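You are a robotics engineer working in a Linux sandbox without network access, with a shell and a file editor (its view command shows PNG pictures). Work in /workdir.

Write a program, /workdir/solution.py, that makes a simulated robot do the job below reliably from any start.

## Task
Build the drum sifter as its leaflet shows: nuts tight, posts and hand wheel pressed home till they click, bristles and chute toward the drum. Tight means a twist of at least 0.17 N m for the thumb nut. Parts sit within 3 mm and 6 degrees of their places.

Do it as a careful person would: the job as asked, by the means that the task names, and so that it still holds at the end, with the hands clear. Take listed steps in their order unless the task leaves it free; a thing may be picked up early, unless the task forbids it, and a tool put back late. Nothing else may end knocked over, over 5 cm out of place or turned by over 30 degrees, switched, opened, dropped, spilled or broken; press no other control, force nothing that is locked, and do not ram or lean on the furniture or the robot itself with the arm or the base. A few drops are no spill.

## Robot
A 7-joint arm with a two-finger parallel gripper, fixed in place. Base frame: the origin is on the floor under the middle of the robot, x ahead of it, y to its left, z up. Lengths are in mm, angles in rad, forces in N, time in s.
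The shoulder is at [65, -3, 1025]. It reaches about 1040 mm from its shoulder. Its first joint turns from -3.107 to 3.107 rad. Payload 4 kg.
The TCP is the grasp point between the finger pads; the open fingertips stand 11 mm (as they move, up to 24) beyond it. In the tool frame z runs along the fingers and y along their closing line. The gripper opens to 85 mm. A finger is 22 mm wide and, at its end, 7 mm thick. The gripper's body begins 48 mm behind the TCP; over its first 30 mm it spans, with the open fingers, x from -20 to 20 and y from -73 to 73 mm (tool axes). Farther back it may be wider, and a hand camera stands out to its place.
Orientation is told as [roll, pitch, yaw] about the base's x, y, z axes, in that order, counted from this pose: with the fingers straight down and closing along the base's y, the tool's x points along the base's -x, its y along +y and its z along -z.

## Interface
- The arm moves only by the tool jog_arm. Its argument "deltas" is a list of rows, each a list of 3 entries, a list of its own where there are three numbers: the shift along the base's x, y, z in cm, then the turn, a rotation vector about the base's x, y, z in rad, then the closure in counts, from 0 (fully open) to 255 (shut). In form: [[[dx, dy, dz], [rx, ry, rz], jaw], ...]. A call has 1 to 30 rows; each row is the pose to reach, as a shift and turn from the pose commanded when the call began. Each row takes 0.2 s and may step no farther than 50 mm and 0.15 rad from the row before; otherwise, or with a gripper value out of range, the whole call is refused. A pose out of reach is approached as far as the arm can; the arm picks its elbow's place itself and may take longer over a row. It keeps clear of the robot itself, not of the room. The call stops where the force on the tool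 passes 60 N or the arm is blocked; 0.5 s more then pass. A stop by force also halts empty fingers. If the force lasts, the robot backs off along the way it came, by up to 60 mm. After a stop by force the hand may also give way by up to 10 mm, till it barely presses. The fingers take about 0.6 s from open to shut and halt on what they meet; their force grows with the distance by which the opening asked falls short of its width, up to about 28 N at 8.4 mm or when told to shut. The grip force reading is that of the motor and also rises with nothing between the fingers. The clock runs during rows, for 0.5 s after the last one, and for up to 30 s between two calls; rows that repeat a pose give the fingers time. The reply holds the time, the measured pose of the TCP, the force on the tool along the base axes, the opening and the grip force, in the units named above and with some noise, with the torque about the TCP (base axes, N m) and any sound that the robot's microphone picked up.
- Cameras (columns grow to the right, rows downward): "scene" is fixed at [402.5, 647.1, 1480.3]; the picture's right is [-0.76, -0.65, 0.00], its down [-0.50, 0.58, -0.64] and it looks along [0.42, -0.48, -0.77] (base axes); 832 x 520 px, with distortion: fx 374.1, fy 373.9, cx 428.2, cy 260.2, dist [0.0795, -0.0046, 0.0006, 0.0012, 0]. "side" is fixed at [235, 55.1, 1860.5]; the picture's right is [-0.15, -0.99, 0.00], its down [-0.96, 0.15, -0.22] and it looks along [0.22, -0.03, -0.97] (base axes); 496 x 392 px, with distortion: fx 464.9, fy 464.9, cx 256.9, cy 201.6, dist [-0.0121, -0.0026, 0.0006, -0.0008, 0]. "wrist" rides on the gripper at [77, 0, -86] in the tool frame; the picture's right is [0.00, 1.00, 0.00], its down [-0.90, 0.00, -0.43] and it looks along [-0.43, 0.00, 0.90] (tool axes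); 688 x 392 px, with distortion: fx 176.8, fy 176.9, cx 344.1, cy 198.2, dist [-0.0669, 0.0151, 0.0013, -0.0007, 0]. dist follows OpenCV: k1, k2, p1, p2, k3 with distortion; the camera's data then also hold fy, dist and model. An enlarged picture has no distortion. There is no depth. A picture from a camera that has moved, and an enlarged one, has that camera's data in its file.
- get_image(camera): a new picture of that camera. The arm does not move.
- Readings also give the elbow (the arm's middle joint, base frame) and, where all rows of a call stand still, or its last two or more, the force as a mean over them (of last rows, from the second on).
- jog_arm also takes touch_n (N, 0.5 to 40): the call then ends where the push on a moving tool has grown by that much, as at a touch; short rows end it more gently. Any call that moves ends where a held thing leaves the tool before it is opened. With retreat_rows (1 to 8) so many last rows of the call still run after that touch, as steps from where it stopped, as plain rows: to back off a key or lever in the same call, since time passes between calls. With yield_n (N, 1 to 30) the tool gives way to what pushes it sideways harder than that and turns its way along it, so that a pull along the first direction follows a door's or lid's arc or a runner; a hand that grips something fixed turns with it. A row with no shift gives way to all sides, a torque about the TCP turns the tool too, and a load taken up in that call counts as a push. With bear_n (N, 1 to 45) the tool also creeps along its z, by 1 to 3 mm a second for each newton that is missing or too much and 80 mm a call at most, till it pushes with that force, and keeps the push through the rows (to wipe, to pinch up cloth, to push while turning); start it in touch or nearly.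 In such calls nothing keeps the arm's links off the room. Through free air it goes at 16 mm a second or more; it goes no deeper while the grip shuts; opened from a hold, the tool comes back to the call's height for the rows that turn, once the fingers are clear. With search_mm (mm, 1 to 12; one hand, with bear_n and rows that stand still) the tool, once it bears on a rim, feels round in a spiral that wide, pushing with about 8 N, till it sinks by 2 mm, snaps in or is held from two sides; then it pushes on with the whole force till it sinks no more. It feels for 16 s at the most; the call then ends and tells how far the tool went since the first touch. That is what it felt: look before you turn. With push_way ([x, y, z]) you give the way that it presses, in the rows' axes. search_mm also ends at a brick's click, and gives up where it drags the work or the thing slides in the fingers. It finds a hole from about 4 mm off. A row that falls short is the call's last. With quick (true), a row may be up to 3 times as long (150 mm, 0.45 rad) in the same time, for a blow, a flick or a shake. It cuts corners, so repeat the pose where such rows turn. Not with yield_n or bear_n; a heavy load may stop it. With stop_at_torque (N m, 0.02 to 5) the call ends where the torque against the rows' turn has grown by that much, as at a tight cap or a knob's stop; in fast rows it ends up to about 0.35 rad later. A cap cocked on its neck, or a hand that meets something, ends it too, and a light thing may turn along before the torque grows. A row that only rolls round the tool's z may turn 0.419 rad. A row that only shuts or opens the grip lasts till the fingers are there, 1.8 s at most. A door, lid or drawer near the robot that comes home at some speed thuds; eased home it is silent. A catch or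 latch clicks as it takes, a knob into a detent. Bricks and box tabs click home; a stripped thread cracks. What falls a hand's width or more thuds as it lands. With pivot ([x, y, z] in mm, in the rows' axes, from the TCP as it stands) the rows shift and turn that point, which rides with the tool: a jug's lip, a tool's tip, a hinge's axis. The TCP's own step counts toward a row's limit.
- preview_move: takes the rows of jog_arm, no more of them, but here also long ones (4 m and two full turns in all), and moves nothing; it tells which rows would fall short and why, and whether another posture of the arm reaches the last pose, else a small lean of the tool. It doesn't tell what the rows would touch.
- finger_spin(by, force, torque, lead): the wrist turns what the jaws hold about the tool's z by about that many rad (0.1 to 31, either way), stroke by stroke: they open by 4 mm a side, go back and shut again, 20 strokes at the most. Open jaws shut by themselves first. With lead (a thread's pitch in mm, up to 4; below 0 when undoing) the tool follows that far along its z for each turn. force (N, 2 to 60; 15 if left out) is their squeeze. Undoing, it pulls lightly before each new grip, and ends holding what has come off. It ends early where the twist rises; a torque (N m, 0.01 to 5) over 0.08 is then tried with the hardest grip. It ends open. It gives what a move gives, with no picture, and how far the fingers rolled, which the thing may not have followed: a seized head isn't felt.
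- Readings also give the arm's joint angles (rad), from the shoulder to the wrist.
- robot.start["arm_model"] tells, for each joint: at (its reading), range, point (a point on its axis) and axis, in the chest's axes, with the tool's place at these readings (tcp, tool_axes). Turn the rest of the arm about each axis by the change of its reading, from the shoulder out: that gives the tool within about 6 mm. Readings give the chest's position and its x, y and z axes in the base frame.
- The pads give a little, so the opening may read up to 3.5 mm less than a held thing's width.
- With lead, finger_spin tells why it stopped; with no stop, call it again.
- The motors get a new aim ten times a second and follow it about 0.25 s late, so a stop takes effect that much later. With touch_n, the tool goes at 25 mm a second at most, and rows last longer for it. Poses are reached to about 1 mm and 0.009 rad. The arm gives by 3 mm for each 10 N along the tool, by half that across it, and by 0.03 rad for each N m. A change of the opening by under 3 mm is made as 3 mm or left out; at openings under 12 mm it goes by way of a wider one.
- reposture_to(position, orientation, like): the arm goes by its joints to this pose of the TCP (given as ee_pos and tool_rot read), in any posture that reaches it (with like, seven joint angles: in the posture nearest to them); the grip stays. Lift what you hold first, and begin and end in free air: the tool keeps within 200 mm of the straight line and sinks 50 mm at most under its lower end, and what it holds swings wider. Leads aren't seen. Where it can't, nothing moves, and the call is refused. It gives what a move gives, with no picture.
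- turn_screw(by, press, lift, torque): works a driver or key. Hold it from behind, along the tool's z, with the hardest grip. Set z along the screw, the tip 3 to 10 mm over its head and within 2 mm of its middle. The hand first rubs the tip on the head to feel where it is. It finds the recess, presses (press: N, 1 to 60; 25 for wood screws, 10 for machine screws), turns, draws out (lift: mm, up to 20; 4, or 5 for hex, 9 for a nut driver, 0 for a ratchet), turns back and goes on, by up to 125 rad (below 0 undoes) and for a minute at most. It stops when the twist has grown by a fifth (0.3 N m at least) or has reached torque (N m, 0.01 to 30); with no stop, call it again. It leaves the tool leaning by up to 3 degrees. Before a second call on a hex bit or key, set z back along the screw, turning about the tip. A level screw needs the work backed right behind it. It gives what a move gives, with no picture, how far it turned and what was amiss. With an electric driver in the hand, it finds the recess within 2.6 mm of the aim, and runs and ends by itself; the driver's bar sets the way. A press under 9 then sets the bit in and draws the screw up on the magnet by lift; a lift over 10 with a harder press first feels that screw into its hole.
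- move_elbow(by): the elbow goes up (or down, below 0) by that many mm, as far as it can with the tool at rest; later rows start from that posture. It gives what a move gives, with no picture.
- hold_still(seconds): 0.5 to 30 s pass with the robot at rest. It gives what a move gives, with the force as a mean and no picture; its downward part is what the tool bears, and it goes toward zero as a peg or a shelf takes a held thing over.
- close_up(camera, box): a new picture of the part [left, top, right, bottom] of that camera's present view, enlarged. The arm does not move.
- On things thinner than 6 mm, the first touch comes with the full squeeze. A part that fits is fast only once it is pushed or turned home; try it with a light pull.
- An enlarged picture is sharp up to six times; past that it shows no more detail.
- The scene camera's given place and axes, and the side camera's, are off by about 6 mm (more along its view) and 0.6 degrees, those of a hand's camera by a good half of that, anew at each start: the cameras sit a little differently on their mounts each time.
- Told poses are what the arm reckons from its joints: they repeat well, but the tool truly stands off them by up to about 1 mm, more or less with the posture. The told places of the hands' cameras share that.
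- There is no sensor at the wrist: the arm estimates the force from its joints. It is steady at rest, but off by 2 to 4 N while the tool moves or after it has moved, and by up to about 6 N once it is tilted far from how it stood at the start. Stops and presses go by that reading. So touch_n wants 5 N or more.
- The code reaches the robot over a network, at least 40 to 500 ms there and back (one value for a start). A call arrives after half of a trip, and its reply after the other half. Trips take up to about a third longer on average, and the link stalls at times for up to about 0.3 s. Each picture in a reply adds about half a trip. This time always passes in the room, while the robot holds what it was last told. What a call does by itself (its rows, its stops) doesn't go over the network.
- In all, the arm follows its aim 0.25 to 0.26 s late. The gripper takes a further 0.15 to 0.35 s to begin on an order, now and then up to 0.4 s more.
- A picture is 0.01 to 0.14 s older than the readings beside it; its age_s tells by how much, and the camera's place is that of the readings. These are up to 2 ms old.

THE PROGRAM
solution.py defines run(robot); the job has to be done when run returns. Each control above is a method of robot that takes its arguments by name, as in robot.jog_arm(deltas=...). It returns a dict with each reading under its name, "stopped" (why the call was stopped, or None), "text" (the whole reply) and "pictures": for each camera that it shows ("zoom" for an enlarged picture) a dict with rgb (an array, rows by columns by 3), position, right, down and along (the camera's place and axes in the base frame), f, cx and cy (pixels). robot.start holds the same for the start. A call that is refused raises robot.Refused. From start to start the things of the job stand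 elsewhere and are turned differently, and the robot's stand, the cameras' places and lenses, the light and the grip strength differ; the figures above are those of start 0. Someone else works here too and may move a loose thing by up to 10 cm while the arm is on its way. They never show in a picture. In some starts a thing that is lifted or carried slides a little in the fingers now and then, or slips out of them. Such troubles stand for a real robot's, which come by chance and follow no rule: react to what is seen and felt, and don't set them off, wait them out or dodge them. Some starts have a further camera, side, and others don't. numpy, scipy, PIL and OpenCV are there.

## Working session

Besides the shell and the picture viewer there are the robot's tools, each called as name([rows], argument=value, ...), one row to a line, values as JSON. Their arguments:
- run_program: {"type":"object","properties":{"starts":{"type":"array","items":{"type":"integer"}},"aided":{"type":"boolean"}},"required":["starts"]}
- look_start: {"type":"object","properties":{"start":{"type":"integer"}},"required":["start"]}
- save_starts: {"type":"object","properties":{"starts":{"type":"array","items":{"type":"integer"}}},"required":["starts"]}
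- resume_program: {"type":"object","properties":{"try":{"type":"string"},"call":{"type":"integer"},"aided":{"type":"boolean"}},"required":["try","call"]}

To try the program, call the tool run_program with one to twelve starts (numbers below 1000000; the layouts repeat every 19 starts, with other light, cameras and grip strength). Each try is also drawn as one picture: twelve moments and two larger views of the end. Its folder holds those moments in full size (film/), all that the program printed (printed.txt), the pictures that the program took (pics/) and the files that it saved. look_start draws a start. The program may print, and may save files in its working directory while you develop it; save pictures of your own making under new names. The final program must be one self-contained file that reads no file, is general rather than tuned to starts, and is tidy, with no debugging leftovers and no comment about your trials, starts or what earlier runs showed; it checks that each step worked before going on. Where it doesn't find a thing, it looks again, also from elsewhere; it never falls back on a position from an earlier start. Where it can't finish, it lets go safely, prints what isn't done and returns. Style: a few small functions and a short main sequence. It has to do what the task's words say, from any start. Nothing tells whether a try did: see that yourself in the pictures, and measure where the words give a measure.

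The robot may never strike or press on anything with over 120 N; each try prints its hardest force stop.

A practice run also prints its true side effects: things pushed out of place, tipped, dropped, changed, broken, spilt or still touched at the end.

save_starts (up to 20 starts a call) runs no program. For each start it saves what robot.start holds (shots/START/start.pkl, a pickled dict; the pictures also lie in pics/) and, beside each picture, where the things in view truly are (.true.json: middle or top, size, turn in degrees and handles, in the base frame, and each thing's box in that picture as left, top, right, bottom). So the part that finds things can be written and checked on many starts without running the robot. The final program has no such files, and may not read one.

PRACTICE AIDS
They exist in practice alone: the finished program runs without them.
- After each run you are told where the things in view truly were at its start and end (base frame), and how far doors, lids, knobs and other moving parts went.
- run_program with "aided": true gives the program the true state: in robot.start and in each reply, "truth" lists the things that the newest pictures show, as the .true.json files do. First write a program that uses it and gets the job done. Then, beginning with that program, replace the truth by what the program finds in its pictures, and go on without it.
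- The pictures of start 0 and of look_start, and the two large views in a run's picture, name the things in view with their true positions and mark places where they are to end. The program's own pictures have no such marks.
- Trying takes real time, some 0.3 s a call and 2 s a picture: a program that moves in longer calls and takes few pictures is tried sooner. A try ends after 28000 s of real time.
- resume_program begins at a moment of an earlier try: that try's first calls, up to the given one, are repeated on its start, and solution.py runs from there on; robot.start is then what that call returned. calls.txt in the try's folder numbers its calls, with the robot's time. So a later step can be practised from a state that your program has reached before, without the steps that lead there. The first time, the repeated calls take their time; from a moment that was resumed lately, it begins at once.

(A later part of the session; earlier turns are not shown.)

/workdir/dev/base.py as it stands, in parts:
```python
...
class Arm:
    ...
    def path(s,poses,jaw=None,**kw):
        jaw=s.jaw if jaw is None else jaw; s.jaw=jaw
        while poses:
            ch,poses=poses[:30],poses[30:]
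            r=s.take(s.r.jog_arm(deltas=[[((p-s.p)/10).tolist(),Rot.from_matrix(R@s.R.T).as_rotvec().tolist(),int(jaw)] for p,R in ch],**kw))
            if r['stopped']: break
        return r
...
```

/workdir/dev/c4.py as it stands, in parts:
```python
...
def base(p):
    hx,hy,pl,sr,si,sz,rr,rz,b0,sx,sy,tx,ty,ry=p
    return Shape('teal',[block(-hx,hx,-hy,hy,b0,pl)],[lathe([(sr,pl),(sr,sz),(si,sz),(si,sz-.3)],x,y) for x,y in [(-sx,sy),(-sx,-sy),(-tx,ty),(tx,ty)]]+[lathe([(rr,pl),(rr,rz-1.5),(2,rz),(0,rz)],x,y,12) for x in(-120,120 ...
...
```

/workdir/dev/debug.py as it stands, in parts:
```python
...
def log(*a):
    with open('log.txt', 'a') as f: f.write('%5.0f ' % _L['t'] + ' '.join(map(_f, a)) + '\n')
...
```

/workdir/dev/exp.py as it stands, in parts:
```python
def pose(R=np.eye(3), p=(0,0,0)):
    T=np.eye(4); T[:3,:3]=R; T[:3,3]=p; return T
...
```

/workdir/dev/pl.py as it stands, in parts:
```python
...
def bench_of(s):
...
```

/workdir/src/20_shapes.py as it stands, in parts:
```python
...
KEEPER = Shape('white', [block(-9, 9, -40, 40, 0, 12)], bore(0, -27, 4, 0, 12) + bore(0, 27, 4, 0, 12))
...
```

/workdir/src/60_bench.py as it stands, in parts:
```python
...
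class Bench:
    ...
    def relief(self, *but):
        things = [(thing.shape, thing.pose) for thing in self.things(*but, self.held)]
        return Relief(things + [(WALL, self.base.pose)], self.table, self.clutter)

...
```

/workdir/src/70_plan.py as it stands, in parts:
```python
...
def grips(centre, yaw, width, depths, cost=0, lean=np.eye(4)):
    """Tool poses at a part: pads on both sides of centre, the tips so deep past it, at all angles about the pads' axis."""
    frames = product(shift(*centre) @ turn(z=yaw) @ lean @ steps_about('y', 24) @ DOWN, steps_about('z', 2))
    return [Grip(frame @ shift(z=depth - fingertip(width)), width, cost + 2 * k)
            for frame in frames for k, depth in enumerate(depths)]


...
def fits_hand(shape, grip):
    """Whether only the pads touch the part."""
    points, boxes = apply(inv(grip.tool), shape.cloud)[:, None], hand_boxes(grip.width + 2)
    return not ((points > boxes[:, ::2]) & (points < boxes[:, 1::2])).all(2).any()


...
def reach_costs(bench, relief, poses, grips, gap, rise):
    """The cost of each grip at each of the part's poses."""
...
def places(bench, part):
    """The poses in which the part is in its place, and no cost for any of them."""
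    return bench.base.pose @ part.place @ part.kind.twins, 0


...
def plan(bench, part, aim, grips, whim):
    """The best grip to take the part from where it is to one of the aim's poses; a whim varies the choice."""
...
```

```bash
cd /workdir; sed -n 454,500p runs/030_start68/printed.txt | cut -c1-260; cat src/20_shapes.py; cat src/70_plan.py
```

```text
# ---------------------------------------------------------------- shapes: each loft is a stack of rings

def lathe(profile, x=0, y=0, sides=24):
    a = np.arange(sides) * 2 * pi / sides
    return np.array([np.c_[x + r * np.cos(a), y + r * np.sin(a), np.full(sides, z)] for r, z in profile])


def tub(profile, x=0, y=0):
    """Rounded rectangles: half length, half width, corner radius, height."""
    arc = np.linspace(0, 1, 5 if any(row[2] for row in profile) else 1)
    corners = [(1, 1), (-1, 1), (-1, -1), (1, -1)]
    return np.array([[(x + sx * (hx - r) + r * np.cos(a), y + sy * (hy - r) + r * np.sin(a), z)
                      for k, (sx, sy) in enumerate(corners) for a in (k + arc) * pi / 2] for hx, hy, r, z in profile])


def block(x0, x1, y0, y1, z0, z1):
    hx, hy = (x1 - x0) / 2, (y1 - y0) / 2
    return tub([(0, 0, 0, z0), (hx, hy, 0, z0), (hx, hy, 0, z1), (0, 0, 0, z1)], x0 + hx, y0 + hy)


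def bore(x, y, radius, bottom, top):
    """The two mouths of a hole along z."""
    return [lathe([(radius + 0.1, top), (radius, top), (radius, top - 0.3)], x, y, 16),
            lathe([(radius, bottom + 0.3), (radius, bottom), (radius + 0.1, bottom)], x, y, 16)]


def quads_of(loft):
    following = np.roll(loft, -1, 1)
    return np.stack([loft[:-1], following[:-1], following[1:], loft[1:]], 2)


def areas(quads):
    """Outward normals, as long as the quads are large."""
    return np.cross(quads[..., 2, :] - quads[..., 0, :], quads[..., 3, :] - quads[..., 1, :]) / 2


def folds(loft):
    """Where two quads meet: both ends and both normals."""
    n = unit(areas(quads_of(loft)))
    return np.concatenate([np.stack([loft[1:-1], np.roll(loft, -1, 1)[1:-1], n[:-1], n[1:]], 2).reshape(-1, 4, 3),
                           np.stack([loft[:-1], loft[1:], np.roll(n, 1, 1), n], 2).reshape(-1, 4, 3)])


def scatter(lofts, count):
    """Random points on the surface, and the normals there."""
    quads = np.concatenate([quads_of(loft).reshape(-1, 4, 3) for loft in lofts])
    size = norm(areas(quads), axis=1)
    q = quads[RANDOM.choice(len(quads), count, p=size / size.sum())]
    s, t = RANDOM.random((2, count, 1))
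    return (1 - t) * ((1 - s) * q[:, 0] + s * q[:, 1]) + t * ((1 - s) * q[:, 3] + s * q[:, 2]), unit(areas(q))


class Shape:
    """A rigid shape. Painted lofts have its colour, bare ones only show edges, dull ones only take up room.

    A shiny shape has its colour only where it faces up. One that tips may lie on any of its sides.
    Edges within the telltale box, which tell more about the pose than the others do, count several times.
    """

    def __init__(self, colour, painted, bare=(), dull=(), tips=True, shiny=False, telltale=(0,) * 6):
        self.colour, self.tips, self.least_up = colour, tips, 0.7 if shiny else -2
        lofts = [*painted, *bare, *dull]
        self.quads = np.concatenate([quads_of(loft).reshape(-1, 4, 3) for loft in lofts])
        self.walls = self.quads[norm(areas(self.quads), axis=1) > 100]
        self.paint, self.paint_normal = np.hstack([scatter([loft], 60) for loft in painted]) if shiny else scatter(painted, 80)
        self.patch = 15 if shiny else np.ptp(self.paint, axis=0).max()
        self._sample_edges(painted, bare, telltale)
        corners = self.quads.reshape(-1, 3)
        self.centre = (corners.min(0) + corners.max(0)) / 2
        self.radius = norm(corners - self.centre, axis=1).max()
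        self.corners = np.unique(corners.round(1), axis=0)
        skin = scatter(lofts, int(min(norm(areas(self.quads), axis=1).sum() / 25, 3000)))[0]
        self.cloud = np.concatenate([skin, self.corners, self.edge[self.sharp]])

    def _sample_edges(self, painted, bare, box):
        """Points along the folds, with their direction and the normals of the two faces that meet there."""
        coloured = np.concatenate([folds(loft) for loft in painted])
        rows = np.concatenate([coloured] + [folds(loft) for loft in bare])
        length, flat = norm(rows[:, 1] - rows[:, 0], axis=1), (rows[:, 2] * rows[:, 3]).sum(1)
        counts = np.ceil(length / max(2, np.ptp(self.quads) / 50)).astype(int) * (length > 0.5) * (abs(flat) < 0.9999)
        index = np.arange(len(rows)).repeat(counts)
        share = np.concatenate([(np.arange(n) + 0.5) / n for n in counts if n])[:, None]
        points = (1 - share) * rows[index, 0] + share * rows[index, 1]
        repeats = 1 + 3 * ((points > box[::2]) & (points < box[1::2])).all(1)
        self.edge, index = points.repeat(repeats, 0), index.repeat(repeats)
        self.tangent, self.normals = unit(rows[index, 1] - rows[index, 0]), rows[index, 2:]
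        self.sharp, self.painted = flat[index] < 0.8, index < len(coloured)
        chance = np.where(self.sharp, 1, 0.4) / repeats.repeat(repeats)
        self.few = RANDOM.choice(len(chance), 160, p=chance / chance.sum())


def middles(shape, poses):
    return place_of(poses, shape.centre)


def pan_shape(colour, hx):
    return Shape(colour, [tub([(0, 0, 0, 0), (hx - 4, 46, 6, 0), (hx, 50, 6, 30), (hx - 2.5, 47.5, 3.5, 30),
                               (hx - 6.2, 43.8, 3.5, 2.5), (0, 0, 0, 2.5)])])


def stand_shape():
    outline = [(-40, 0), (40, 0), (40, 100), (7.5, 100), (4.5, 97), (4.5, 90),
               (-4.5, 90), (-4.5, 97), (-7.5, 100), (-40, 100)]
    slab = np.array([[(x, k * y, 50 + k * (z - 50)) for y, z in outline]
                     for x, k in [(-9, 0), (-9, 1), (9, 1), (9, 0)]])
    return Shape('blue', [slab], bore(0, -27, 4, 0, 100) + bore(0, 27, 4, 0, 100), telltale=(-10, 10, -8, 8, -1, 101))


def drum_shape():
    """The axle lies along x, with its long end ahead."""
    def along_x(profile, sides=24):
        return apply(turn(y=pi / 2), lathe(profile, sides=sides))
    rings = [along_x([(47, a + 1), (47, a), (52, a), (52, a + 12), (47, a + 12), (47, a + 11)], 48) for a in (-75, 63)]
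    axle = [along_x([(0, -136), (4, -136), (4, -78)]), along_x([(4, 78), (4, 158), (2.5, 160), (0, 160)])]
    collars = [along_x([(4, a - 3), (8, a - 3), (8, a + 3), (4, a + 3)]) for a in (-106, 106, 138)]
    return Shape('red', rings, axle + collars, [along_x([(49, -63), (49, 63)])], telltale=(134, 161, -9, 9, -9, 9))


def hopper_shape():
    box = tub([(25.5, 26.5, 2.5, -2), (28, 29, 5, -2), (28, 29, 5, 39), (25.5, 26.5, 2.5, 39), (25.5, 26.5, 2.5, 5)])
    chute = apply(shift(0, 0, -10) @ turn(y=pi / 4), block(0, 34, -14, 14, -7, 7))
    return Shape('yellow', [box, block(-23, -1, -72, 72, -10, -3)],
                 bore(-12, -60, 5, -10, -3) + bore(-12, 60, 5, -10, -3), [chute])


TRAY, PLATE, ROD_TIP = 9, 18, 142.5
RODS = [(x, y) for x in (-120, 120) for y in (-27, 27)]
SOCKETS = [(-120, 60), (-120, -60), (-60, 68), (60, 68)]
FRAMES = [(-36, 61), (70, 29)]
BASE = Shape('teal', [block(-149.5, 149.5, -84.25, 84.25, 0, PLATE)],
             [lathe([(11, PLATE), (11, 34), (7.25, 34), (7.25, 33.7)], x, y) for x, y in SOCKETS]
             + [lathe([(3, PLATE), (3, ROD_TIP - 1.5), (2, ROD_TIP), (0, ROD_TIP)], x, y, 12) for x, y in RODS]
             + [tub([(hx + 2, 51, 0, PLATE), (hx + 2, 51, 0, 23), (hx, 49, 0, 23), (hx, 49, 0, PLATE)], x) for x, hx in FRAMES],
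             tips=False)
LONG_PAN, SHORT_PAN = pan_shape('brown', 62), pan_shape('pink', 30)
STAND, DRUM, HOPPER = stand_shape(), drum_shape(), hopper_shape()
KEEPER = Shape('white', [block(-9, 9, -40, 40, 0, 12)], bore(0, -27, 4, 0, 12) + bore(0, 27, 4, 0, 12))
NUT = Shape('yellow', [lathe([(3.2, 0.3), (3.2, 0), (6.5, 0), (6.5, 5), (11.6, 5), (11.6, 15), (3.2, 15), (3.2, 14.7)])])
WHEEL = Shape('black', [lathe([(0, 0), (9, 0), (9, 7), (22, 7), (24, 9), (24, 23), (22, 25), (0, 25)])])
POST = Shape('grey', [lathe([(7, 137.4), (7, 138), (4, 138), (4, 146.5), (2, 150), (0, 150)]),
                      lathe([(0, 0), (7, 0), (7, 137.4)])], shiny=True, telltale=(-8, 8, -8, 8, 136, 151))
BRUSH = Shape('black', [block(-55, 55, -35, -9, 6.5, 11.5)],
              [block(-74, 74, -9, 9, 0, 18)] + bore(-60, 0, 4.7, 0, 18) + bore(60, 0, 4.7, 0, 18))
CRADLE = Shape('wood', [block(x - 9, x + 9, -30, 30, 0, 72) for x in (-120, 120)])
SHEET = tub([(0, 0, 0, 0), *[(210, 0.5, 0, z) for z in np.linspace(0, 297, 28)], (0, 0, 0, 297)])
LEAFLET = Shape('white', [apply(turn(x=-pi / 6), SHEET)], dull=[block(-212, 212, 3, 200, 0, 1)], tips=False)


# ---------------------------------------------------------------- the kit, and ways to take its parts

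Grip = namedtuple('Grip', 'tool width cost')
Plan = namedtuple('Plan', 'cost pose grip skew aim')
SKEWS = about(shift(z=18), nudge(np.outer([0, -0.25, 0.25], np.eye(6)[3])))  # of the hand at a part; closing rights the part


def grips(centre, yaw, width, depths, cost=0, lean=np.eye(4)):
    """Tool poses at a part: pads on both sides of centre, the tips so deep past it, at all angles about the pads' axis."""
    frames = product(shift(*centre) @ turn(z=yaw) @ lean @ steps_about('y', 24) @ DOWN, steps_about('z', 2))
    return [Grip(frame @ shift(z=depth - fingertip(width)), width, cost + 2 * k)
            for frame in frames for k, depth in enumerate(depths)]


def wall_grips(half_length):
    return [grip for centre, yaw in [((0, 47.7, 22), 0), ((half_length - 2.3, 0, 22), -pi / 2)]
            for grip in grips(centre, yaw, 3, (10,), lean=turn(x=-0.133))]


def fits_hand(shape, grip):
    """Whether only the pads touch the part."""
    points, boxes = apply(inv(grip.tool), shape.cloud)[:, None], hand_boxes(grip.width + 2)
    return not ((points > boxes[:, ::2]) & (points < boxes[:, 1::2])).all(2).any()


class Kind:
    """A kind of part: its places on the base, the turns that leave it alike, its grips and its way in.

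    The last nudge centres the drum's axle, or sets the holes of an overhanging part against its pins so that it can't sag.
    """

    def __init__(self, name, shape, places, twins, grips, entry, way=(0, 0, -1), last_nudge=None):
        self.name, self.shape, self.places, self.twins = name, shape, places, twins
        self.entry, self.way, self.last_nudge = entry, np.array(way), last_nudge
        self.grips = [grip for grip in grips if fits_hand(shape, grip)]


class Part(Thing):
    def __init__(self, kind, place):
        super().__init__(kind.shape)
        self.kind, self.place = kind, place


HALVES, ROUND = steps_about('z', 2), steps_about('z', 24)
KIT = [
    Kind('long pan', LONG_PAN, [shift(-36, 0, PLATE)], HALVES, wall_grips(62), 20),
    Kind('short pan', SHORT_PAN, [shift(70, 0, PLATE)], HALVES, wall_grips(30), 20),
    Kind('stand', STAND, [shift(x, 0, PLATE) for x in (120, -120)], HALVES,
         grips((0, 0, 80), pi / 2, 18, (12, 6)) + [grip for z in (70, 45, 20) for grip in grips((0, 0, z), 0, 80, (6, 0, -3), 10)], 136),
    Kind('drum', DRUM, [shift(z=112)], steps_about('x', 48), grips((90.5, 0, 0), 0, 8, (13, 9), lean=turn(y=0.1))
         + grips((-90.5, 0, 0), 0, 8, (13, 9), 3, turn(y=-0.1)), 22),
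    Kind('keeper', KEEPER, [shift(x, 0, 118) for x in (120, -120)], about(shift(z=6), product(HALVES, RESTS[:2])),
         [grip for y in (0, -24, 24) for grip in grips((0, y, 6), pi / 2, 18, (2.5, 0, -2), abs(y))]
         + grips((0, 0, 6), 0, 80, (2.5, 0, -2), 10)
         + [grip for y in (0, -24, 24) for grip in grips((0, y, 6), pi / 2, 12, (4, 0), 20 + abs(y), turn(x=pi / 2))], 35),
    Kind('nut', NUT, [shift(x, y, 130) for x, y in RODS], ROUND, grips((0, 0, 10), 0, 23, (5, 2.5, 0.5)), 23),
    Kind('wheel', WHEEL, [shift(141, 0, 112) @ turn(y=pi / 2)], ROUND, grips((0, 0, 16), 0, 48, (8, 5, 2)), 31,
         way=(-1, 0, 0), last_nudge=(1.5, 0, 0)),
    Kind('post', POST, [shift(x, y, PLATE) for x, y in SOCKETS], ROUND,
         grips((0, 0, 110), 0, 14, (20, 12, 4)) + grips((0, 0, 80), 0, 14, (0, -2.5), 10)
         + [grip for z in (15, 40, 60, 125) for grip in grips((0, 0, z), 0, 14, (4, 1), abs(z - 72))], 28),
    Kind('brush', BRUSH, [shift(0, 68, 156)], about(shift(z=9), steps_about('y', 2)),
         [grip for x in (0, -24, 24) for grip in grips((x, 0, 9), 0, 18, (-3.7,), abs(x) / 6)]
         + [grip for x in (-67.5, 67.5) for grip in grips((x, 0, 9), 0, 18, (5, 2), 12)], 22, last_nudge=(0, -2.5, -1.5)),
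    Kind('hopper', HOPPER, [shift(-108, 0, 166)], np.eye(4)[None],
         grips((0, 0, 26), pi / 2, 56, (12, 6)) + grips((0, 0, 26), 0, 58, (12, 6), 12), 22, last_nudge=(2.5, 0, -1.5))]


def reach_costs(bench, relief, poses, grips, gap, rise):
    """The cost of each grip at each of the part's poses."""
    tools = product(poses, [grip.tool for grip in grips])
    widths = np.tile([grip.width for grip in grips], len(poses))
    lean = np.arccos(-tools[:, 2, 2].clip(-1, 1))
    costs = 8 * lean ** 2 + BAN * (lean > 1.07)
    costs += np.maximum(bench.awkward(tools), bench.awkward(within_reach(shift(z=rise) @ tools)))
    for width in set(widths[costs < BAN]):
        chosen = (widths == width) & (costs < BAN)
        cloud = hand(min(width + 2 * gap, OPEN)).cloud
        body = cloud[cloud[:, 2] < -45]
        costs[chosen] += relief.crowding(tools[chosen], np.r_[cloud, hand(width).cloud[:400]])
        costs[chosen] += 25 * relief.depths(tools[chosen], np.r_[body, body - 28 * UP], relief.margins[-1:])[0].clip(0)
    return costs.reshape(len(poses), -1)


def places(bench, part):
    """The poses in which the part is in its place, and no cost for any of them."""
    return bench.base.pose @ part.place @ part.kind.twins, 0


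def parking(bench, part):
    """Poses on the clear spot, at rest or about to tip upright, and costs that favour the upright and the uncrowded."""
    size = np.ptp(part.shape.corners, axis=0)
    x, y = (size[1::-1] / size[2] / 2).clip(0, 0.26)
    poses = product(ROUND, [*RESTS, turn(x), turn(-x), turn(0, y), turn(0, -y)])
    poses[:, :3, 3] = np.c_[bench.spot[:2] - middles(part.shape, poses)[:, :2], bench.table - lowest(part.shape, poses)]
    upright = (poses[:, 2, :3] @ part.kind.twins[:, :3, 2].T).max(1)
    crowding = bench.relief(part).crowding(shift(z=5) @ poses, part.shape.cloud[::4])
    return poses, ((1 - upright) * RANDOM.uniform(240, 300, len(poses)) + crowding)[:, None]


def plan(bench, part, aim, grips, whim):
    """The best grip to take the part from where it is to one of the aim's poses; a whim varies the choice."""
    relief, poses, (goals, extra) = bench.relief(part), part.pose @ part.kind.twins, aim(bench, part)
    own = np.array([grip.cost for grip in grips])
    taking = np.concatenate([reach_costs(bench, relief, poses, [grip._replace(tool=grip.tool @ skew) for grip in grips], 6, 80)
                             + (200 + 40 * own) * norm(rotvec(skew)) for skew in SKEWS])
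    taking += whim * RANDOM.random(taking.shape)
    leaving = reach_costs(bench, relief, goals, grips, 3.5, part.kind.entry) + extra
    costs = taking.min(0) + leaving.min(0) + own
    best = costs.argmin()
    skew, twin = divmod(taking[:, best].argmin(), len(poses))
    log_plan(part, costs[best], grips[best], poses[twin], goals[leaving[:, best].argmin()], skew)  # dev
    return Plan(costs[best], poses[twin], grips[best], SKEWS[skew], aim)


def best_goal(bench, aim):
    """Of the aim's poses, the best one for the part as it is held; None if there is no room for the hand."""
    part = bench.held
    goals, extra = aim(bench, part)
    costs = reach_costs(bench, bench.relief(part), goals, [Grip(inv(bench.hold), bench.span, 0)], 3.5, part.kind.entry) + extra
    costs = costs[:, 0] + norm(rotvec(goals @ inv(bench.arm.pose @ bench.hold)), axis=1)
    log('goal', costs.min())  # dev
    return goals[costs.argmin()] if costs.min() < BAN else None


def fitting_grips(part):
    """Nuts are turned about the tool's axis, and the wide grip would catch a keeper's stand."""
    suits = {NUT: lambda grip: grip.tool[2, 2] < -0.99, KEEPER: lambda grip: grip.width < 40}.get(part.shape, bool)
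    return list(filter(suits, part.kind.grips))
```

```bash
cd /workdir; cat dev/debug.py; cat dev/sh.py; cat lg.sh sm.sh
```

```text
# ---- development aids
import pickle, time, traceback, re, resource
LIMIT = 99
_L = dict(n=0, t=0, lines=[], t0=time.time(), ims=[], quiet=False)
def _f(a):
    if isinstance(a, np.ndarray) and a.shape == (4, 4):
        return '<%.1f %.1f %.1f | %.3f %.3f %.3f>' % (*a[:3, 3], *rotvec(a))
    if isinstance(a, (float, np.floating)): return '%.3g' % a
    if isinstance(a, np.ndarray): return str(a.round(1).tolist())
    return str(a)
def log(*a):
    with open('log.txt', 'a') as f: f.write('%5.0f ' % _L['t'] + ' '.join(map(_f, a)) + '\n')
def note_time(): log('real', round(time.time() - _L['t0']), 'cpu', round(time.process_time()), 'MB', resource.getrusage(0).ru_maxrss // 1024)
def log_reply(r):
    _L['t'] = r['time_s']; _L['n'] += 1
    ex = [l for l in r['text'].split('\n') if l and not l.startswith(('time_s', 'ee_pos', 'tool_rot', 'force:', 'moment:', 'gripper_width', 'grip_force', 'joint', 'elbow', 'chest', 'mean force'))]
    who = [f.name for f in traceback.extract_stack()[-7:-2] if f.name not in ('follow', 'run', 'install', 'slide')][-2:]
    log('  .', '/'.join(who), r['ee_pos'], 'F', r['force'], 'w', r['gripper_width'], 'q', np.array(r['joint angles'])[[2, 4, 5, 6]], ' '.join(ex).replace('; the commanded pose is now the measured one', '').replace(": the force on the tool changed by as much as was asked; the commanded pose now lies on the row's line, as far along as the tool got", ' TOUCH').replace('the tool went since the first touch', 'went')[:230] if _L['n'] > 1 else '')
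def _draw(v, pairs, tag):
    im = np.ascontiguousarray(v.rgb[:, :, ::-1])
    for (sh, T), col in zip(pairs, [(0, 255, 0), (0, 0, 255), (255, 0, 255)]):
        if T is None: continue
        for u in outline(sh, v, inv(v.camera) @ T)[1]: cv2.circle(im, tuple(np.round(u * 16).astype(int)), 9, col, -1, cv2.LINE_AA, 4)
    k = len(_L['ims']); _L['ims'].append(k)
    cv2.putText(im, f'{k} {tag}', (3, 18), 0, .65, (0, 0, 0), 4); cv2.putText(im, f'{k} {tag}', (3, 18), 0, .65, (255, 255, 255), 1)
    cv2.imwrite('d%03d.jpg' % k, im, [cv2.IMWRITE_JPEG_QUALITY, 88])
    return k
def _name(t): return t.kind.name if hasattr(t, 'kind') else 'base'
def _slim(v): return dict(rgb=v.rgb, f=v.f, middle=v.middle, told=v.told, camera=v.camera, screens=v.screens.astype('f4'), fingers=v.fingers)
def log_found(thing, found, views, reach):
    best = max(found[::-1], key=lambda f: f[1]); ks = []
    if reach:
        ks = [_draw(v, [(thing.shape, best[0])], '%s %s %.2f' % (_name(thing), _f(reach), best[1])) for v in views]
        pickle.dump(dict(name=_name(thing), was=thing.pose, found=found, views=[_slim(v) for v in views]), open('v%03d.pkl' % ks[0], 'wb'))
    d = '' if thing.pose is None or best[0] is None else middles(thing.shape, best[0]) - thing.middle
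    log('found', _name(thing), reach, [round(float(f[1]), 2) for f in found], best[0], 'moved', d, 'pics', ks)
def log_hold(shape, T, view, pads, found):
    b = int(np.argmax([f[1] for f in found])); name = [k.name for k in KIT if k.shape is shape][0]
    k = _draw(view, [(shape, found[b][0])], 'hold %s %.2f' % (name, found[b][1]))
    pickle.dump(dict(name=name, was=T, found=found, pads=pads, views=[_slim(view)]), open('v%03d.pkl' % k, 'wb'))
    log('hold', b, '%.2f/%.2f' % (found[0][1], max(f[1] for f in found[1:])), inv(pads) @ found[b][0] @ inv(T) @ pads, 'pic', k)
_STARTS = [[270.4, 372.0, 990.1], [133.3, 439.5, 1017.4], [276.7, 386.4, 1008.4], [435.9, 175.4, 995.2], [267.8, 359.8, 1058.6], [483.6, 249.0, 1055.0], [162.5, 429.8, 1057.1], [234.8, 378.4, 1085.1], [459.3, 26.4, 1032.0], [469.8, 43.4, 1089.0], [473.1, -41.2, 1035.8], [520.1, 55.9, 988.2], [278.5, 415.4, 1044.2], [510.9, 23.4, 1032.8], [535.3, 55.6, 1020.3], [273.3, 355.6, 1029.1], [75.0, 453.7, 992.0], [366.1, 371.0, 1008.5], [122.5, 443.1, 1071.8]]
ONLY = {}
def skipped(bench, part):
    k = int(norm(np.array(_STARTS) - bench.arm.robot.start['ee_pos'], axis=1).argmin())
    if FAILED & NEEDS.get(part.kind.name, set()): return True
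    return k in ONLY and part.kind.name.split()[-1] not in ONLY[k]
def log_plan(part, cost, grip, pose, goal, skew):
    a, b = pose @ grip.tool, goal @ grip.tool
    log('plan', cost, 'skew', skew, 'w', grip.width, 'gc', grip.cost, 'lean', np.degrees(np.arccos(-np.clip([a[2, 2], b[2, 2]], -1, 1))), 'q', posture(np.array([a, b]))[:, 2:])
def keep(name, views): pickle.dump([_slim(v) for v in views], open(name + '.pkl', 'wb'))
def keep_survey(bench, pictures):
    pickle.dump(dict(pictures=pictures, mount=bench.mount, wood=bench.wood, base=bench.base.pose, leaflet=bench.leaflet.pose, clutter=bench.clutter.astype('u1'), camera=bench.arm.camera,
                     parts=[(p.kind.name, p.pose) for p in bench.parts]), open('survey.pkl', 'wb'))
TRUTH = False
def finish_log(bench):
    for k in range(4 * TRUTH): log_truth(bench.arm.robot); bench.arm.note(bench.arm.robot.hold_still(seconds=30))
    note_time(); print('robot s', round(_L['t']), 'real', round(time.time() - _L['t0']))
def log_truth(robot, names=('brush', 'hopper')):
    r = robot.get_image(camera='wrist')
    log('truth', [(t['name'].split()[-1], t['centre'], t['tilt']) for t in r.get('truth', []) if t['name'].split()[-1] in names])
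def log_path(bench, path):
    if bench.held:
        poses = inv(bench.base.pose) @ path @ bench.hold
        log('path', len(path), 'h', lowest(bench.held.shape, poses).round()[::2].astype(int).tolist(), 'xy', middles(bench.held.shape, poses)[[0, len(path) // 2, -1], :2].round().astype(int).tolist())

DROP, FAILED, _RNG = 0, set(), np.random.default_rng()
NEEDS = dict(drum={'stand'}, keeper={'stand'}, nut={'stand', 'keeper'}, wheel={'stand', 'drum', 'keeper'}, brush={'post'}, hopper={'post'})
_travel = Bench.travel
def _dropping(self, target):
    part, arm = self.held, self.arm
    if DROP and part and not hasattr(part, 'dropped'):
        part.dropped = True
        if _RNG.random() < (DROP.get(part.kind.name, 0) if isinstance(DROP, dict) else DROP):
            arm.straighten()
            def cut(poses, **o):
                del arm.follow
                k = int(_RNG.integers(1, len(poses) - 1)); T = inv(self.base.pose) @ poses[k] @ self.hold
                log('DROP', part.kind.name, '%d/%d' % (k, len(poses)), 'at', middles(part.shape, T)[:2], 'h', lowest(part.shape, T))
                if k > 25: arm.follow(poses[:k - 24]); poses = poses[k - 25:]; k = 25
                opened = int(np.clip(255 * (1 - (self.span + 22) / OPEN), 0, 255))
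                arm.note(arm.robot.jog_arm(deltas=[[*arm.way_to(T), arm.closure if i < k - 1 else opened] for i, T in enumerate([*poses[:k + 1], poses[k], poses[k]])]))
                arm.grip(0); arm.stopped = 'left'
                return False
            arm.follow = cut
    return _travel(self, target)
Bench.travel = _dropping
import sys,cv2,numpy as np
cols=int(sys.argv[1]); ims=[]
for k in sys.argv[2:]:
    if ':' in k: r,k=k.split(':')
    ims.append(cv2.imread(f'/workdir/runs/{r}/d{int(k):03d}.jpg'))
w=min(688,1500//cols); ims=[cv2.resize(i,(w,w*392//688),interpolation=cv2.INTER_AREA) for i in ims]
while len(ims)%cols: ims.append(ims[0]*0)
cv2.imwrite('/workdir/pics/a.png',np.vstack([np.hstack(ims[i:i+cols]) for i in range(0,len(ims),cols)]))
#!/bin/bash
# lg.sh run from to [grep -v pattern]
awk -v a=$2 -v b=$3 '$1>=a && $1<=b' /workdir/runs/$1/log.txt | grep -v "${4:-circle/travel\| real \|pick/grip\|pick/travel\|base track\| change \|release\|<module>\|fit_in/align}" | sed 's/\.0\b//g; s/0\.000/0/g; s/, /,/g' | cut -c1-${5:-190}
#!/bin/bash
# sm.sh RUN... : one line per part
for r in "$@"; do echo "== $r $(grep -h ' real ' /workdir/runs/$r/log.txt | tail -1) | $(tr '\n' ' ' < /workdir/runs/$r/printed.txt | cut -c1-300)"; python3 - $r <<'P'
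import sys,re
out=[];cur=''
for l in open(f'/workdir/runs/{sys.argv[1]}/log.txt'):
    w=l.split(); t=w[0]
    if 'PART' in l: out.append(cur); cur='%s %s:'%(t,l.split('PART ')[1].split(' <')[0].replace(' pan',''))
    elif w[1]=='short': cur+=' s%.0f'%float(w[2])
    elif w[1]=='offset':
        a,s,g=map(float,w[-3:]); cur+=' [%.1f %.1f %.2f]'%(a,s,g) if a<15 else ' @'
    elif w[1]=='LOST': cur+=' LOST'
    elif w[1]=='plan' and float(w[2])>25: cur+=' p%.0f'%float(w[2])
    elif w[1]=='goal' and float(w[2])>25: cur+=' g%.0f'%float(w[2])
    elif w[1]=='hold':
        v=[float(x) for x in re.search('<(.*)>',l)[1].replace('|','').split()]; a=sum(x*x for x in v[:3])**.5; b=sum(x*x for x in v[3:])**.5
        if a>3 or b>.04: cur+=' H%.0f/%.0f'%(a,b*57)
    elif w[1]=='truth': cur+=' T'+re.sub(r"[\[\]\(\)',]|\.0",'',l.split('truth ')[1].strip())
    elif w[1]=='found':
        m=re.search(r'found (\D+?) (\S+) \[([^\]]*)\]',l); sc=max(map(float,m[3].split(',')))
        if m[2]=='hover' and sc<.33: cur+=' hov%.2f'%sc
        elif m[2]=='track' and sc<.3: cur+=' trk'
        elif m[2]=='260': cur+=' wide%.2f'%sc
        elif m[2]=='None' and sc<.3: cur+=' %s%.2f'%(m[1],sc)
        elif m[2][0].isdigit() and sc<.37: cur+=' low%.2f'%sc
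    elif w[1]=='.':
        if 'heard' in l: cur+=' '+re.search(r'heard: (\w+)',l)[1]
        if 'feel' in w[2]: cur+=' feel'
        if 'rolled' in l: cur+=' r%.0f'%float(re.search(r'rolled: (\S+)',l)[1])+('!' if 'twist' in l else '?' if 'stopped' in l else '')
        if w[2] in('align/present','fit_in/present'): cur+=' pres'
        if w[2].endswith('straighten'): cur+=' UNWIND'
        if 'park/advance' in w[2]: cur+=' PARK'
        if 'limit' in l or 'blocked' in l: cur+=' FORCE@'+t
        if 'out of reach' in l and 'elbow' not in w[2] and cur.count('oor')<3: cur+=' oor@'+t
        if w[2].endswith('pick') and 'TOUCH' in l: cur+=' picktouch@'+t
print(' | '.join(out+[cur]))
P
done
```

```bash
cd /workdir; awk '$1>=472 && $1<=484' runs/030_start68/log.txt | cut -c1-260; python3 dev/sh.py 3 030_start68:47 48 49 50 51 52
```

```text
  473   . _dropping/travel [559.6, 510.4, 857.7] F [-0.2, -0.3, -0.8] w 30.4 q [-0.2, 0.2, 1.6, -0.5] 
  473 found keeper hover [0.78] <561.0 512.2 740.3 | -0.000 -0.000 1.932> moved [0.1, -0.3, -0.5] pics [49]
  476   . handle/pick [561.0, 512.6, 797.4] F [0.5, 0.0, -0.1] w 30.4 q [-0.2, 0.2, 1.4, -0.5] 
  478   . handle/pick [560.9, 511.8, 772.9] F [-1.0, -0.6, 0.2] w 30.4 q [-0.2, 0.2, 1.4, -0.5] 
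  480   . pick/grip [561.2, 512.3, 774.5] F [1.3, 0.0, 2.9] w 0 q [-0.2, 0.2, 1.4, -0.5] 
  481   . release/grip [561.0, 512.2, 772.9] F [1.8, 0.2, -0.9] w 30 q [-0.2, 0.2, 1.4, -0.5] 
  482   . pick/release [560.6, 511.5, 822.6] F [-1.0, 0.2, -1.8] w 30 q [-0.2, 0.2, 1.5, -0.5] 
```

View /workdir/pics/a.png

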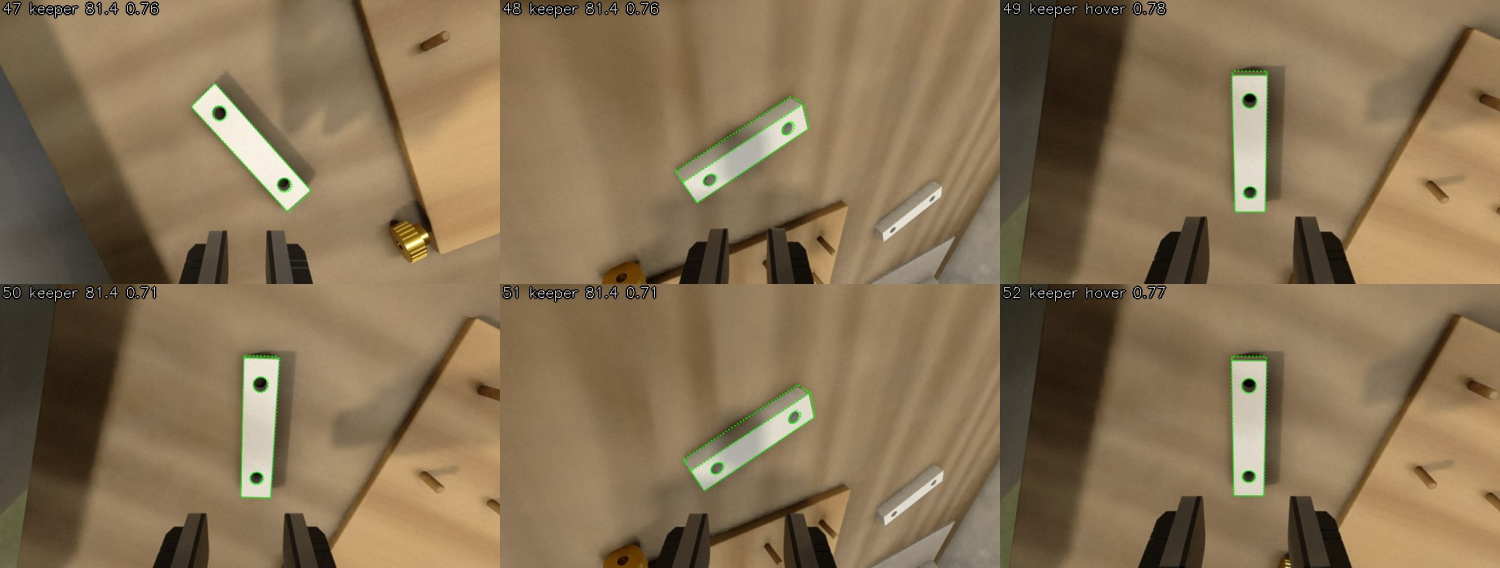

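```bash
cd /workdir; for r in runs/02[6-9]* runs/030*; do python3 - $r <<'P'
import sys,re
L=open(sys.argv[1]+'/log.txt').read().split('\n')
cur='';out=[];plan=''
for i,l in enumerate(L):
    if 'PART' in l: cur=l.split('PART ')[1].split(' <')[0]
    if cur=='keeper':
        if ' plan ' in l: plan=re.search(r'plan (\S+).*w (\d+) gc (\S+) lean (\[.*?\])',l).groups()
        if 'hover' in l: hz=re.search(r'<(\S+) (\S+) (\S+)',l).groups()[2]
        if 'pick/grip' in l and 'handle/pick' in L[i-1]:
            z=re.search(r'\[(.*?)\]',L[i-1])[1].split(',')[2]; z2=re.search(r'\[(.*?)\]',l)[1].split(',')[2]
            out.append('p%s gc%s%s hz%s z%s>%s w%s'%(plan[0],plan[2],'' if plan[3]=='[0.0, 0.0]' else plan[3],hz,z,z2,re.search(r' w (\S+)',l)[1]))
print(sys.argv[1][5:],' | '.join(out[:3]))
P
done; grep -h "fine" runs/030_start68/log.txt runs/029*/log.txt
```

```text
026_start101 
026_start102 p16.7 gc4 hz739.5 z 771.2> 771.5 w18 | p13.1 gc4 hz748.4 z 780.6> 781.0 w18
026_start108 p19.3 gc4 hz740.1 z 772.5> 772.7 w0 | p6.79 gc4 hz740.0 z 772.6> 772.9 w17.9 | p17.4 gc4 hz739.9 z 772.5> 772.9 w17.9
026_start114 p18.5 gc4[15.0, 15.0] hz761.0 z 780.4> 780.4 w18 | p17.4 gc4[15.0, 15.0] hz740.0 z 771.2> 771.4 w18
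026_start39 p24.5 gc4[15.0, 15.0] hz740.7 z 773.0> 772.2 w17.9 | p87.3 gc14[45.0, 30.1] hz739.9 z 756.5> 757.7 w80 | p4.84 gc4 hz752.3 z 772.7> 772.6 w17.9
026_start40 p132 gc4[15.0, 15.0] hz740.3 z 771.7> 771.7 w19.2 | p6.01 gc4 hz740.8 z 773.6> 773.8 w18.1 | p37.6 gc14[30.0, 15.1] hz740.6 z 760.1> 760.1 w80
027_start103 p16.7 gc4[15.0, 15.0] hz738.8 z 769.9> 770.0 w17.9 | p58.6 gc14[45.0, 30.1] hz747.8 z 758.1> 758.3 w80.1 | p7.15 gc4 hz738.9 z 771.2> 771.1 w17.9
027_start104 
027_start105 p13.9 gc0 hz749.0 z 777.1> 777.6 w18 | p2.47 gc2 hz751.7 z 769.7> 770.0 w18 | p12.4 gc2 hz751.8 z 771.0> 770.6 w18
027_start107 p17 gc4 hz748.8 z 781.1> 781.0 w18 | p12.8 gc4 hz749.0 z 781.4> 781.8 w18 | p78.3 gc14[30.0, 45.1] hz749.2 z 763.7> 765.6 w80
028_start108 
028_start111 p29.7 gc4[30.0, 30.0] hz751.9 z 769.5> 769.8 w17.9 | p30 gc4[30.0, 30.0] hz740.0 z 769.3> 769.9 w17.9 | p17 gc4 hz749.1 z 782.4> 782.5 w17.9
028_start112 
028_start113 
029_start57 p5.04 gc4 hz749.4 z 782.2> 782.5 w18.1 | p22.5 gc4[15.0, 15.0] hz740.5 z 772.5> 772.7 w18.1
029_start60 p16.2 gc4[5.8, 0.0] hz748.3 z 780.3> 780.7 w18.5 | p4.74 gc4 hz740.0 z 772.3> 772.4 w17.9 | p5 gc4[8.3, 0.0] hz859.3 z 891.2> 891.9 w17.9
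029_start62 p12.3 gc4 hz740.8 z 773.6> 776.1 w0 | p16.7 gc4 hz752.8 z 774.0> 776.1 w0 | p19.2 gc4 hz752.6 z 773.2> 773.4 w18.1
029_start66 p16 gc4 hz749.5 z 781.6> 781.7 w18.1 | p20.2 gc4[15.0, 15.0] hz749.6 z 781.4> 781.8 w18.1
029_start67 p16.8 gc4 hz748.4 z 780.6> 780.8 w17.9 | p14.5 gc4 hz739.1 z 771.8> 772.4 w17.9
029_start71 p22.8 gc4[15.0, 15.0] hz740.9 z 772.8> 773.0 w17.9 | p19.1 gc4[15.0, 15.0] hz753.1 z 773.2> 772.9 w17.9
030_start58 p24.2 gc4[15.0, 15.0] hz740.8 z 773.2> 773.1 w18 | p64.7 gc14[45.0, 30.1] hz740.7 z 757.9> 757.1 w80 | p5.4 gc4 hz752.7 z 773.4> 773.4 w18
030_start59 
030_start61 p16.8 gc4 hz747.8 z 779.4> 779.9 w17.9 | p23.3 gc14[15.0, 15.0] hz738.9 z 758.9> 759.3 w80 | p5.11 gc4 hz750.8 z 771.5> 771.4 w17.9
030_start63 p12.9 gc4 hz749.6 z 781.6> 782.0 w18 | p15.4 gc4 hz740.0 z 773.3> 773.1 w18 | p5.4 gc4[7.5, 0.0] hz859.3 z 891.5> 891.6 w18
030_start64 p16.2 gc4 hz740.3 z 772.9> 773.0 w18 | p14.2 gc4 hz748.6 z 780.7> 780.7 w18 | p14.4 gc4 hz748.4 z 781.3> 781.6 w18
030_start65 
030_start68 p21 gc4 hz740.3 z 772.9> 774.5 w0 | p28.7 gc4 hz752.3 z 773.0> 774.5 w0 | p36.7 gc4 hz752.2 z 772.8> 774.5 w0
030_start69 p15.4 gc4 hz747.9 z 780.5> 780.6 w18 | p17.1 gc4 hz748.1 z 780.4> 781.1 w18
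  121 fine <-1.0 1.7 -1.8 | -0.000 0.013 -0.003> <575.1 45.6 740.2 | 0.000 0.000 -1.566>
  110 fine <2.5 0.6 -5.5 | -0.004 -0.008 0.002> <575.2 45.0 739.8 | 0.000 0.000 -1.569>
  135 fine <-0.2 0.8 4.5 | -0.001 0.008 0.001> <574.8 143.5 739.3 | -0.000 0.000 -1.572>
  111 fine <2.6 5.4 5.2 | 0.002 -0.002 0.007> <524.5 -4.2 739.6 | 0.000 0.000 -1.572>
  132 fine <-0.1 -1.5 -5.4 | 0.000 0.011 -0.002> <524.6 144.0 739.9 | -0.000 0.000 -1.569>
  126 fine <-1.7 3.0 -0.3 | -0.000 0.008 0.005> <575.2 143.8 738.9 | -0.000 0.000 -1.571>
  123 fine <2.5 1.4 1.7 | 0.003 0.003 -0.000> <575.0 145.4 740.1 | -0.000 0.000 -1.568>
```

```bash
cd /workdir; for r in runs/01[0-9]* runs/02[0-5]*; do [ -f $r/log.txt ] && python3 - $r <<'P'
import sys,re
L=open(sys.argv[1]+'/log.txt').read().split('\n')
cur='';out=[];plan=''
try:
  for i,l in enumerate(L):
    if 'PART' in l: cur=l.split('PART ')[1].split(' <')[0]
    if cur=='keeper':
        if ' plan ' in l: plan=re.search(r'plan (\S+).*w (\d+) gc (\S+) lean (\[.*?\])',l).groups()
        if 'pick/grip' in l and 'pick' in L[i-1] and 'hover' not in L[i-1] and ' . ' in L[i-1]:
            z=re.search(r'\[(.*?)\]',L[i-1])[1].split(',')[2]; z2=re.search(r'\[(.*?)\]',l)[1].split(',')[2]
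            out.append('gc%s%s z%s>%s w%s'%(plan[2],'' if plan[3]=='[0.0, 0.0]' else plan[3],z,z2,re.search(r' w (\S+)',l)[1]))
        if ' short ' in l and out: out[-1]+=' s'+l.split()[-1]
except Exception as e: out.append(str(e))
if out: print(sys.argv[1][5:],' | '.join(out[:3]))
P
done | tail -40; cat dev/pl.py
```

```text
016_start3 gc0 z 776.8> 776.7 w18
016_start5 gc2 z 778.7> 778.9 w17.8 | gc2[15.0, 15.0] z 768.8> 769.3 w17.8 | gc2[15.0, 15.0] z 768.9> 769.2 w17.8
017_start12 gc4 z 781.5> 781.8 w18 | gc4 z 781.3> 781.2 w0 | gc4 z 782.2> 782.5 w18
017_start17 gc4 z 779.7> 780.6 w18.1 | gc4[15.0, 15.0] z 770.2> 771.8 w18.1
017_start3 gc4 z 780.2> 780.3 w18 | gc4 z 771.0> 771.5 w18 | gc4[7.9, 0.0] z 890.4> 890.7 w18
019_start4 gc4 z 782.8> 784.9 w0 | gc4 z 781.7> 782.1 w18 s10 s-0.205 | gc14[15.0, 15.0] z 759.9> 760.0 w80 s2.58
019_start6 gc4 z 781.9> 781.8 w18.1 s0.789 | gc4 z 773.0> 773.4 w18.1 s9.77 s-0.63
022_start21 gc4[15.0, 15.0] z 770.5> 770.4 w19.2 s25.1 s0.325 | gc14[30.0, 15.1] z 758.0> 758.2 w80 s2.79 | gc4[15.0, 15.0] z 771.1> 771.2 w17.9 s-0.328
022_start23 gc4 z 781.9> 782.0 w17.9 s11.4 s1.1 | gc12[15.0, 15.0] z 758.0> 758.0 w80 s3.25 | gc4 z 773.3> 773.1 w17.9 s10.2 s0.452
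022_start27 gc4[15.0, 15.0] z 771.0> 771.4 w18 s10.6 s0.136 | gc14[45.0, 30.1] z 758.6> 759.0 w80 s3.23 | gc4[15.0, 15.0] z 771.6> 771.7 w18 s0.357
022_start37 gc4 z 782.0> 783.0 w18 s10.7 s0.404 | gc4[30.0, 30.0] z 768.4> 769.2 w18 s0.947
023_start40 gc4[15.0, 15.0] z 772.7> 772.4 w18.8 s3.34 | gc4 z 772.4> 772.9 w18.1 | gc14[45.0, 45.0] z 777.0> 777.4 w80 s3.96
023_start42 gc4 z 780.1> 780.0 w18 s0.986 | gc14[15.0, 15.0] z 758.5> 758.9 w79.9 s3.23 | gc4 z 771.2> 771.3 w18 s0.456
023_start49 gc4 z 772.4> 773.4 w18.1 s12 s1.47 | gc4[15.0, 15.0] z 770.6> 770.9 w18.1 s3.34 s0.645
023_start52 gc4[15.0, 15.0] z 771.0> 771.2 w18 s2.21 | gc4[15.0, 15.0] z 771.3> 771.7 w18 s0.0551
025_start110 gc4[15.0, 15.0] z 771.1> 771.5 w17.9 s9.89 s-0.612 | gc4 z 781.6> 781.7 w17.9 s-0.0815
025_start39 gc4[15.0, 15.0] z 772.6> 772.5 w17.9 s24.9 s0.0607 | gc14[45.0, 30.1] z 756.4> 757.4 w80 s2.75 | gc2 z 770.8> 770.8 w17.9 s2.36
025_start41 gc4 z 781.3> 782.0 w18 s1.04 | gc4 z 772.5> 772.9 w18 s-0.193
025_start43 gc4 z 773.7> 774.0 w17.9 s1.63 | gc4 z 782.1> 782.2 w17.9 s3.16 s0.864
from lib import *
def log_plan(part,cost,grip,pose,goal,skew):
    global LAST
    a,b=pose@grip.tool,goal@grip.tool
    LAST=(goal,np.degrees(np.arccos(-np.clip([a[2,2],b[2,2]],-1,1))).round().astype(int).tolist()+[grip.width,'s'*bool(skew),'up%.2f'%(goal@part.kind.twins)[:,2,2].max()])
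import lib; lib.log_plan=log_plan
def bench_of(s):
    f=sorted(f for f in glob.glob('/workdir/runs/*/survey.pkl') if int(f.split('start')[1].split('/')[0])%19==s)[-1]; S=pickle.load(open(f,'rb'))
    b=Bench(None); b.base.pose,b.leaflet.pose,b.clutter=S['base'],S['leaflet'],S['clutter'].astype('f4')
    dz=740-S['base'][2,3]; b.base.pose=shift(z=dz)@b.base.pose; b.table=740
    b.parts=[Part(k,p) for k in KIT for p in k.places]
    for p,(_,T) in zip(b.parts,S['parts']):
        T=shift(z=dz)@T; t=min([t for t in truth_of(s) if NAMES[t['name']] is p.shape],key=lambda t:norm(middles(p.shape,T)-t['centre']))
        tilt=np.degrees(np.arccos((T@p.kind.twins)[:,2,2].max().clip(-1,1)))
        if p.shape is not DRUM and abs(tilt-t['tilt'])>10: T=shift(*t['centre'])@turn(z=t['yaw']*D)@turn(x=t['tilt']*D)@shift(*-p.shape.centre)
        low=lowest(p.shape,T)
        if low<753: T=shift(z=(740 if low<745 else 749)-low)@T
        p.pose=T; b.note_cradle(p)
    b.spot=b.parts[0].middle; return b
if __name__=='__main__':
  for s in map(int,sys.argv[1:]):
    b=bench_of(s); line='%d:'%s; t=time.time()
    for p in b.parts:
        txt=''
        for k in range(4):
            m=choose_move(b,p,k,False)
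            if m.aim is places and m.cost<BAN:
                if m.cost>20 or k: txt+=' %.0f%s'%(m.cost,LAST[1] if max(LAST[1][:2])>20 or LAST[1][3] else '')
                break
            txt+=' P%.0f%s'%(m.cost,LAST[1] if max(LAST[1][:2])>20 or LAST[1][3] else '')
            if m.cost<BAN:
                T=LAST[0]
                if .9<T[2,2]<.99: T=about(shift(*middles(p.shape,T)),swing(T[:3,2],UP))@T; T=shift(z=740-lowest(p.shape,T))@T
                p.pose=T
        else: txt+=' FAIL'
        if txt: line+=' | '+p.kind.name+txt
        p.pose,p.mounted=b.base.pose@p.place,True
    print(line.replace(', ',',').replace("'",'').replace(',,up1.00',''),'t',round(time.time()-t),flush=True)
```

```bash
cd /workdir; cat dev/plall.sh; cat dev/lib.py | head -30; cat build.sh; cat > /tmp/kp.py <<'E'
import sys; sys.path.insert(0,'/workdir/dev')
from pl import *
b=bench_of(11)
for p in b.parts:
    if p.shape is KEEPER:
        goals,_=places(b,p); rel=b.relief(p)
        for d in (2.5,1,0,-0.5,-1,-2):
            g=[x for x in grips((0,0,6),pi/2,18,(d,)) if fits_hand(KEEPER,x)]
            lv=reach_costs(b,rel,goals,g,3.5,35).min(0); tk=reach_costs(b,rel,p.pose@p.kind.twins,g,6,80).min(0)
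            k=(lv+tk).argmin(); print(d,lv[k].round(1),tk[k].round(1),np.degrees(np.arccos(-g[k].tool[2,2])).round())
    p.pose,p.mounted=b.base.pose@p.place,True
E
cd dev; python3 /tmp/kp.py
```

```text
export OMP_NUM_THREADS=1; cd /workdir/dev; (python3 pl.py 0 1 2 3 4 5 6 7 8 9 > /tmp/a.txt 2>&1 &  python3 pl.py 10 11 12 13 14 15 16 17 18 >/tmp/b.txt 2>&1; wait); cat /tmp/a.txt /tmp/b.txt
import glob,pickle,json,time,sys
for _f in sorted(glob.glob('/workdir/src/*.py')): exec(compile(open(_f).read(),_f,'exec'))
np.set_printoptions(precision=3,suppress=True,linewidth=170)
D=pi/180
def log(*a): pass
log_hold=log_found=log_path=log
import os
os.system('rm -f /workdir/pics/a.png')
def survey_of(s,mount=np.eye(4)):
    d=pickle.load(open(f'/workdir/sv/{s}.pkl','rb')); P=[v['pic'] for v in d['views']]; w=wood_of(P); return [View(p,mount,w) for p in P]
def truth_of(s):
    T={}
    for f in glob.glob(f'/workdir/shots/{s%19}/pics/*.true.json'):
        for t in json.load(open(f))['things']: T[(t['name'],tuple(t['centre']))]=t
    return [T[k] for k in sorted(T)]
NAMES={'long catch pan':LONG_PAN,'short catch pan':SHORT_PAN,'drum stand':STAND,'axle keeper':KEEPER,'mesh drum':DRUM,'drum brush':BRUSH,'feed hopper':HOPPER,'thumb nut':NUT,'hand wheel':WHEEL,'metal post':POST}
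def draw(v,pairs,k=1,col=(255,255,0)):
    im=cv2.resize(v.rgb[:,:,::-1],None,fx=k,fy=k,interpolation=cv2.INTER_CUBIC)
    for sh,T in pairs:
        for u in (outline(sh,v,inv(v.camera)@T)[1]+.5)*k-.5: cv2.circle(im,tuple(np.round(u*16).astype(int)),int(8*k**.5),col,-1,cv2.LINE_AA,4)
    return im
def crop(v,sh,T,size=(330,260),kmax=4,pad=30):
    uv=np.clip(v.pixels(apply(inv(v.camera)@T,sh.corners)),0,v.rgb.shape[1::-1]); c=(uv.max(0)+uv.min(0))/2; ext=np.ptp(uv,axis=0)+pad
    k=min(size[0]/ext[0],size[1]/ext[1],kmax); return cv2.getRectSubPix(draw(v,[(sh,T)],k),size,tuple(c*k))
def label(im,t): cv2.putText(im,t,(3,14),0,.45,(0,0,0),3); cv2.putText(im,t,(3,14),0,.45,(255,255,255),1); return im
def sheet(ims,cols,f='a'):
    ims=list(ims); h=max(i.shape[0] for i in ims); w=max(i.shape[1] for i in ims)
    ims=[cv2.copyMakeBorder(i,0,h-i.shape[0],0,w-i.shape[1],0) for i in ims]
    while len(ims)%cols: ims.append(ims[0]*0)
    cv2.imwrite(f'/workdir/pics/{f}.png',np.vstack([np.hstack(ims[i:i+cols]) for i in range(0,len(ims),cols)]))
#!/bin/bash
# usage: build.sh [extra python appended] ; build.sh final
cd /workdir
if [ "$1" = final ]; then cat src/*.py | grep -v '# dev$' > solution.py; else cat src/*.py dev/debug.py > solution.py; echo "$1" >> solution.py; fi
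python3 -c "import time;t=time.time();import solution;print('ok',round(time.time()-t,1),'s',len(open('solution.py').readlines()),'lines')"
2.5 23.0 18.1 0.0
1 14.9 17.1 0.0
0 4.8 16.8 0.0
-0.5 2.8 16.7 0.0
-1 2.0 16.6 0.0
-2 0.7 16.3 0.0
2.5 67.6 82.5 30.0
1 55.0 20.0 165.0
0 21.8 17.7 15.0
-0.5 16.9 16.9 165.0
-1 12.1 16.3 165.0
-2 8.5 16.0 15.0
```

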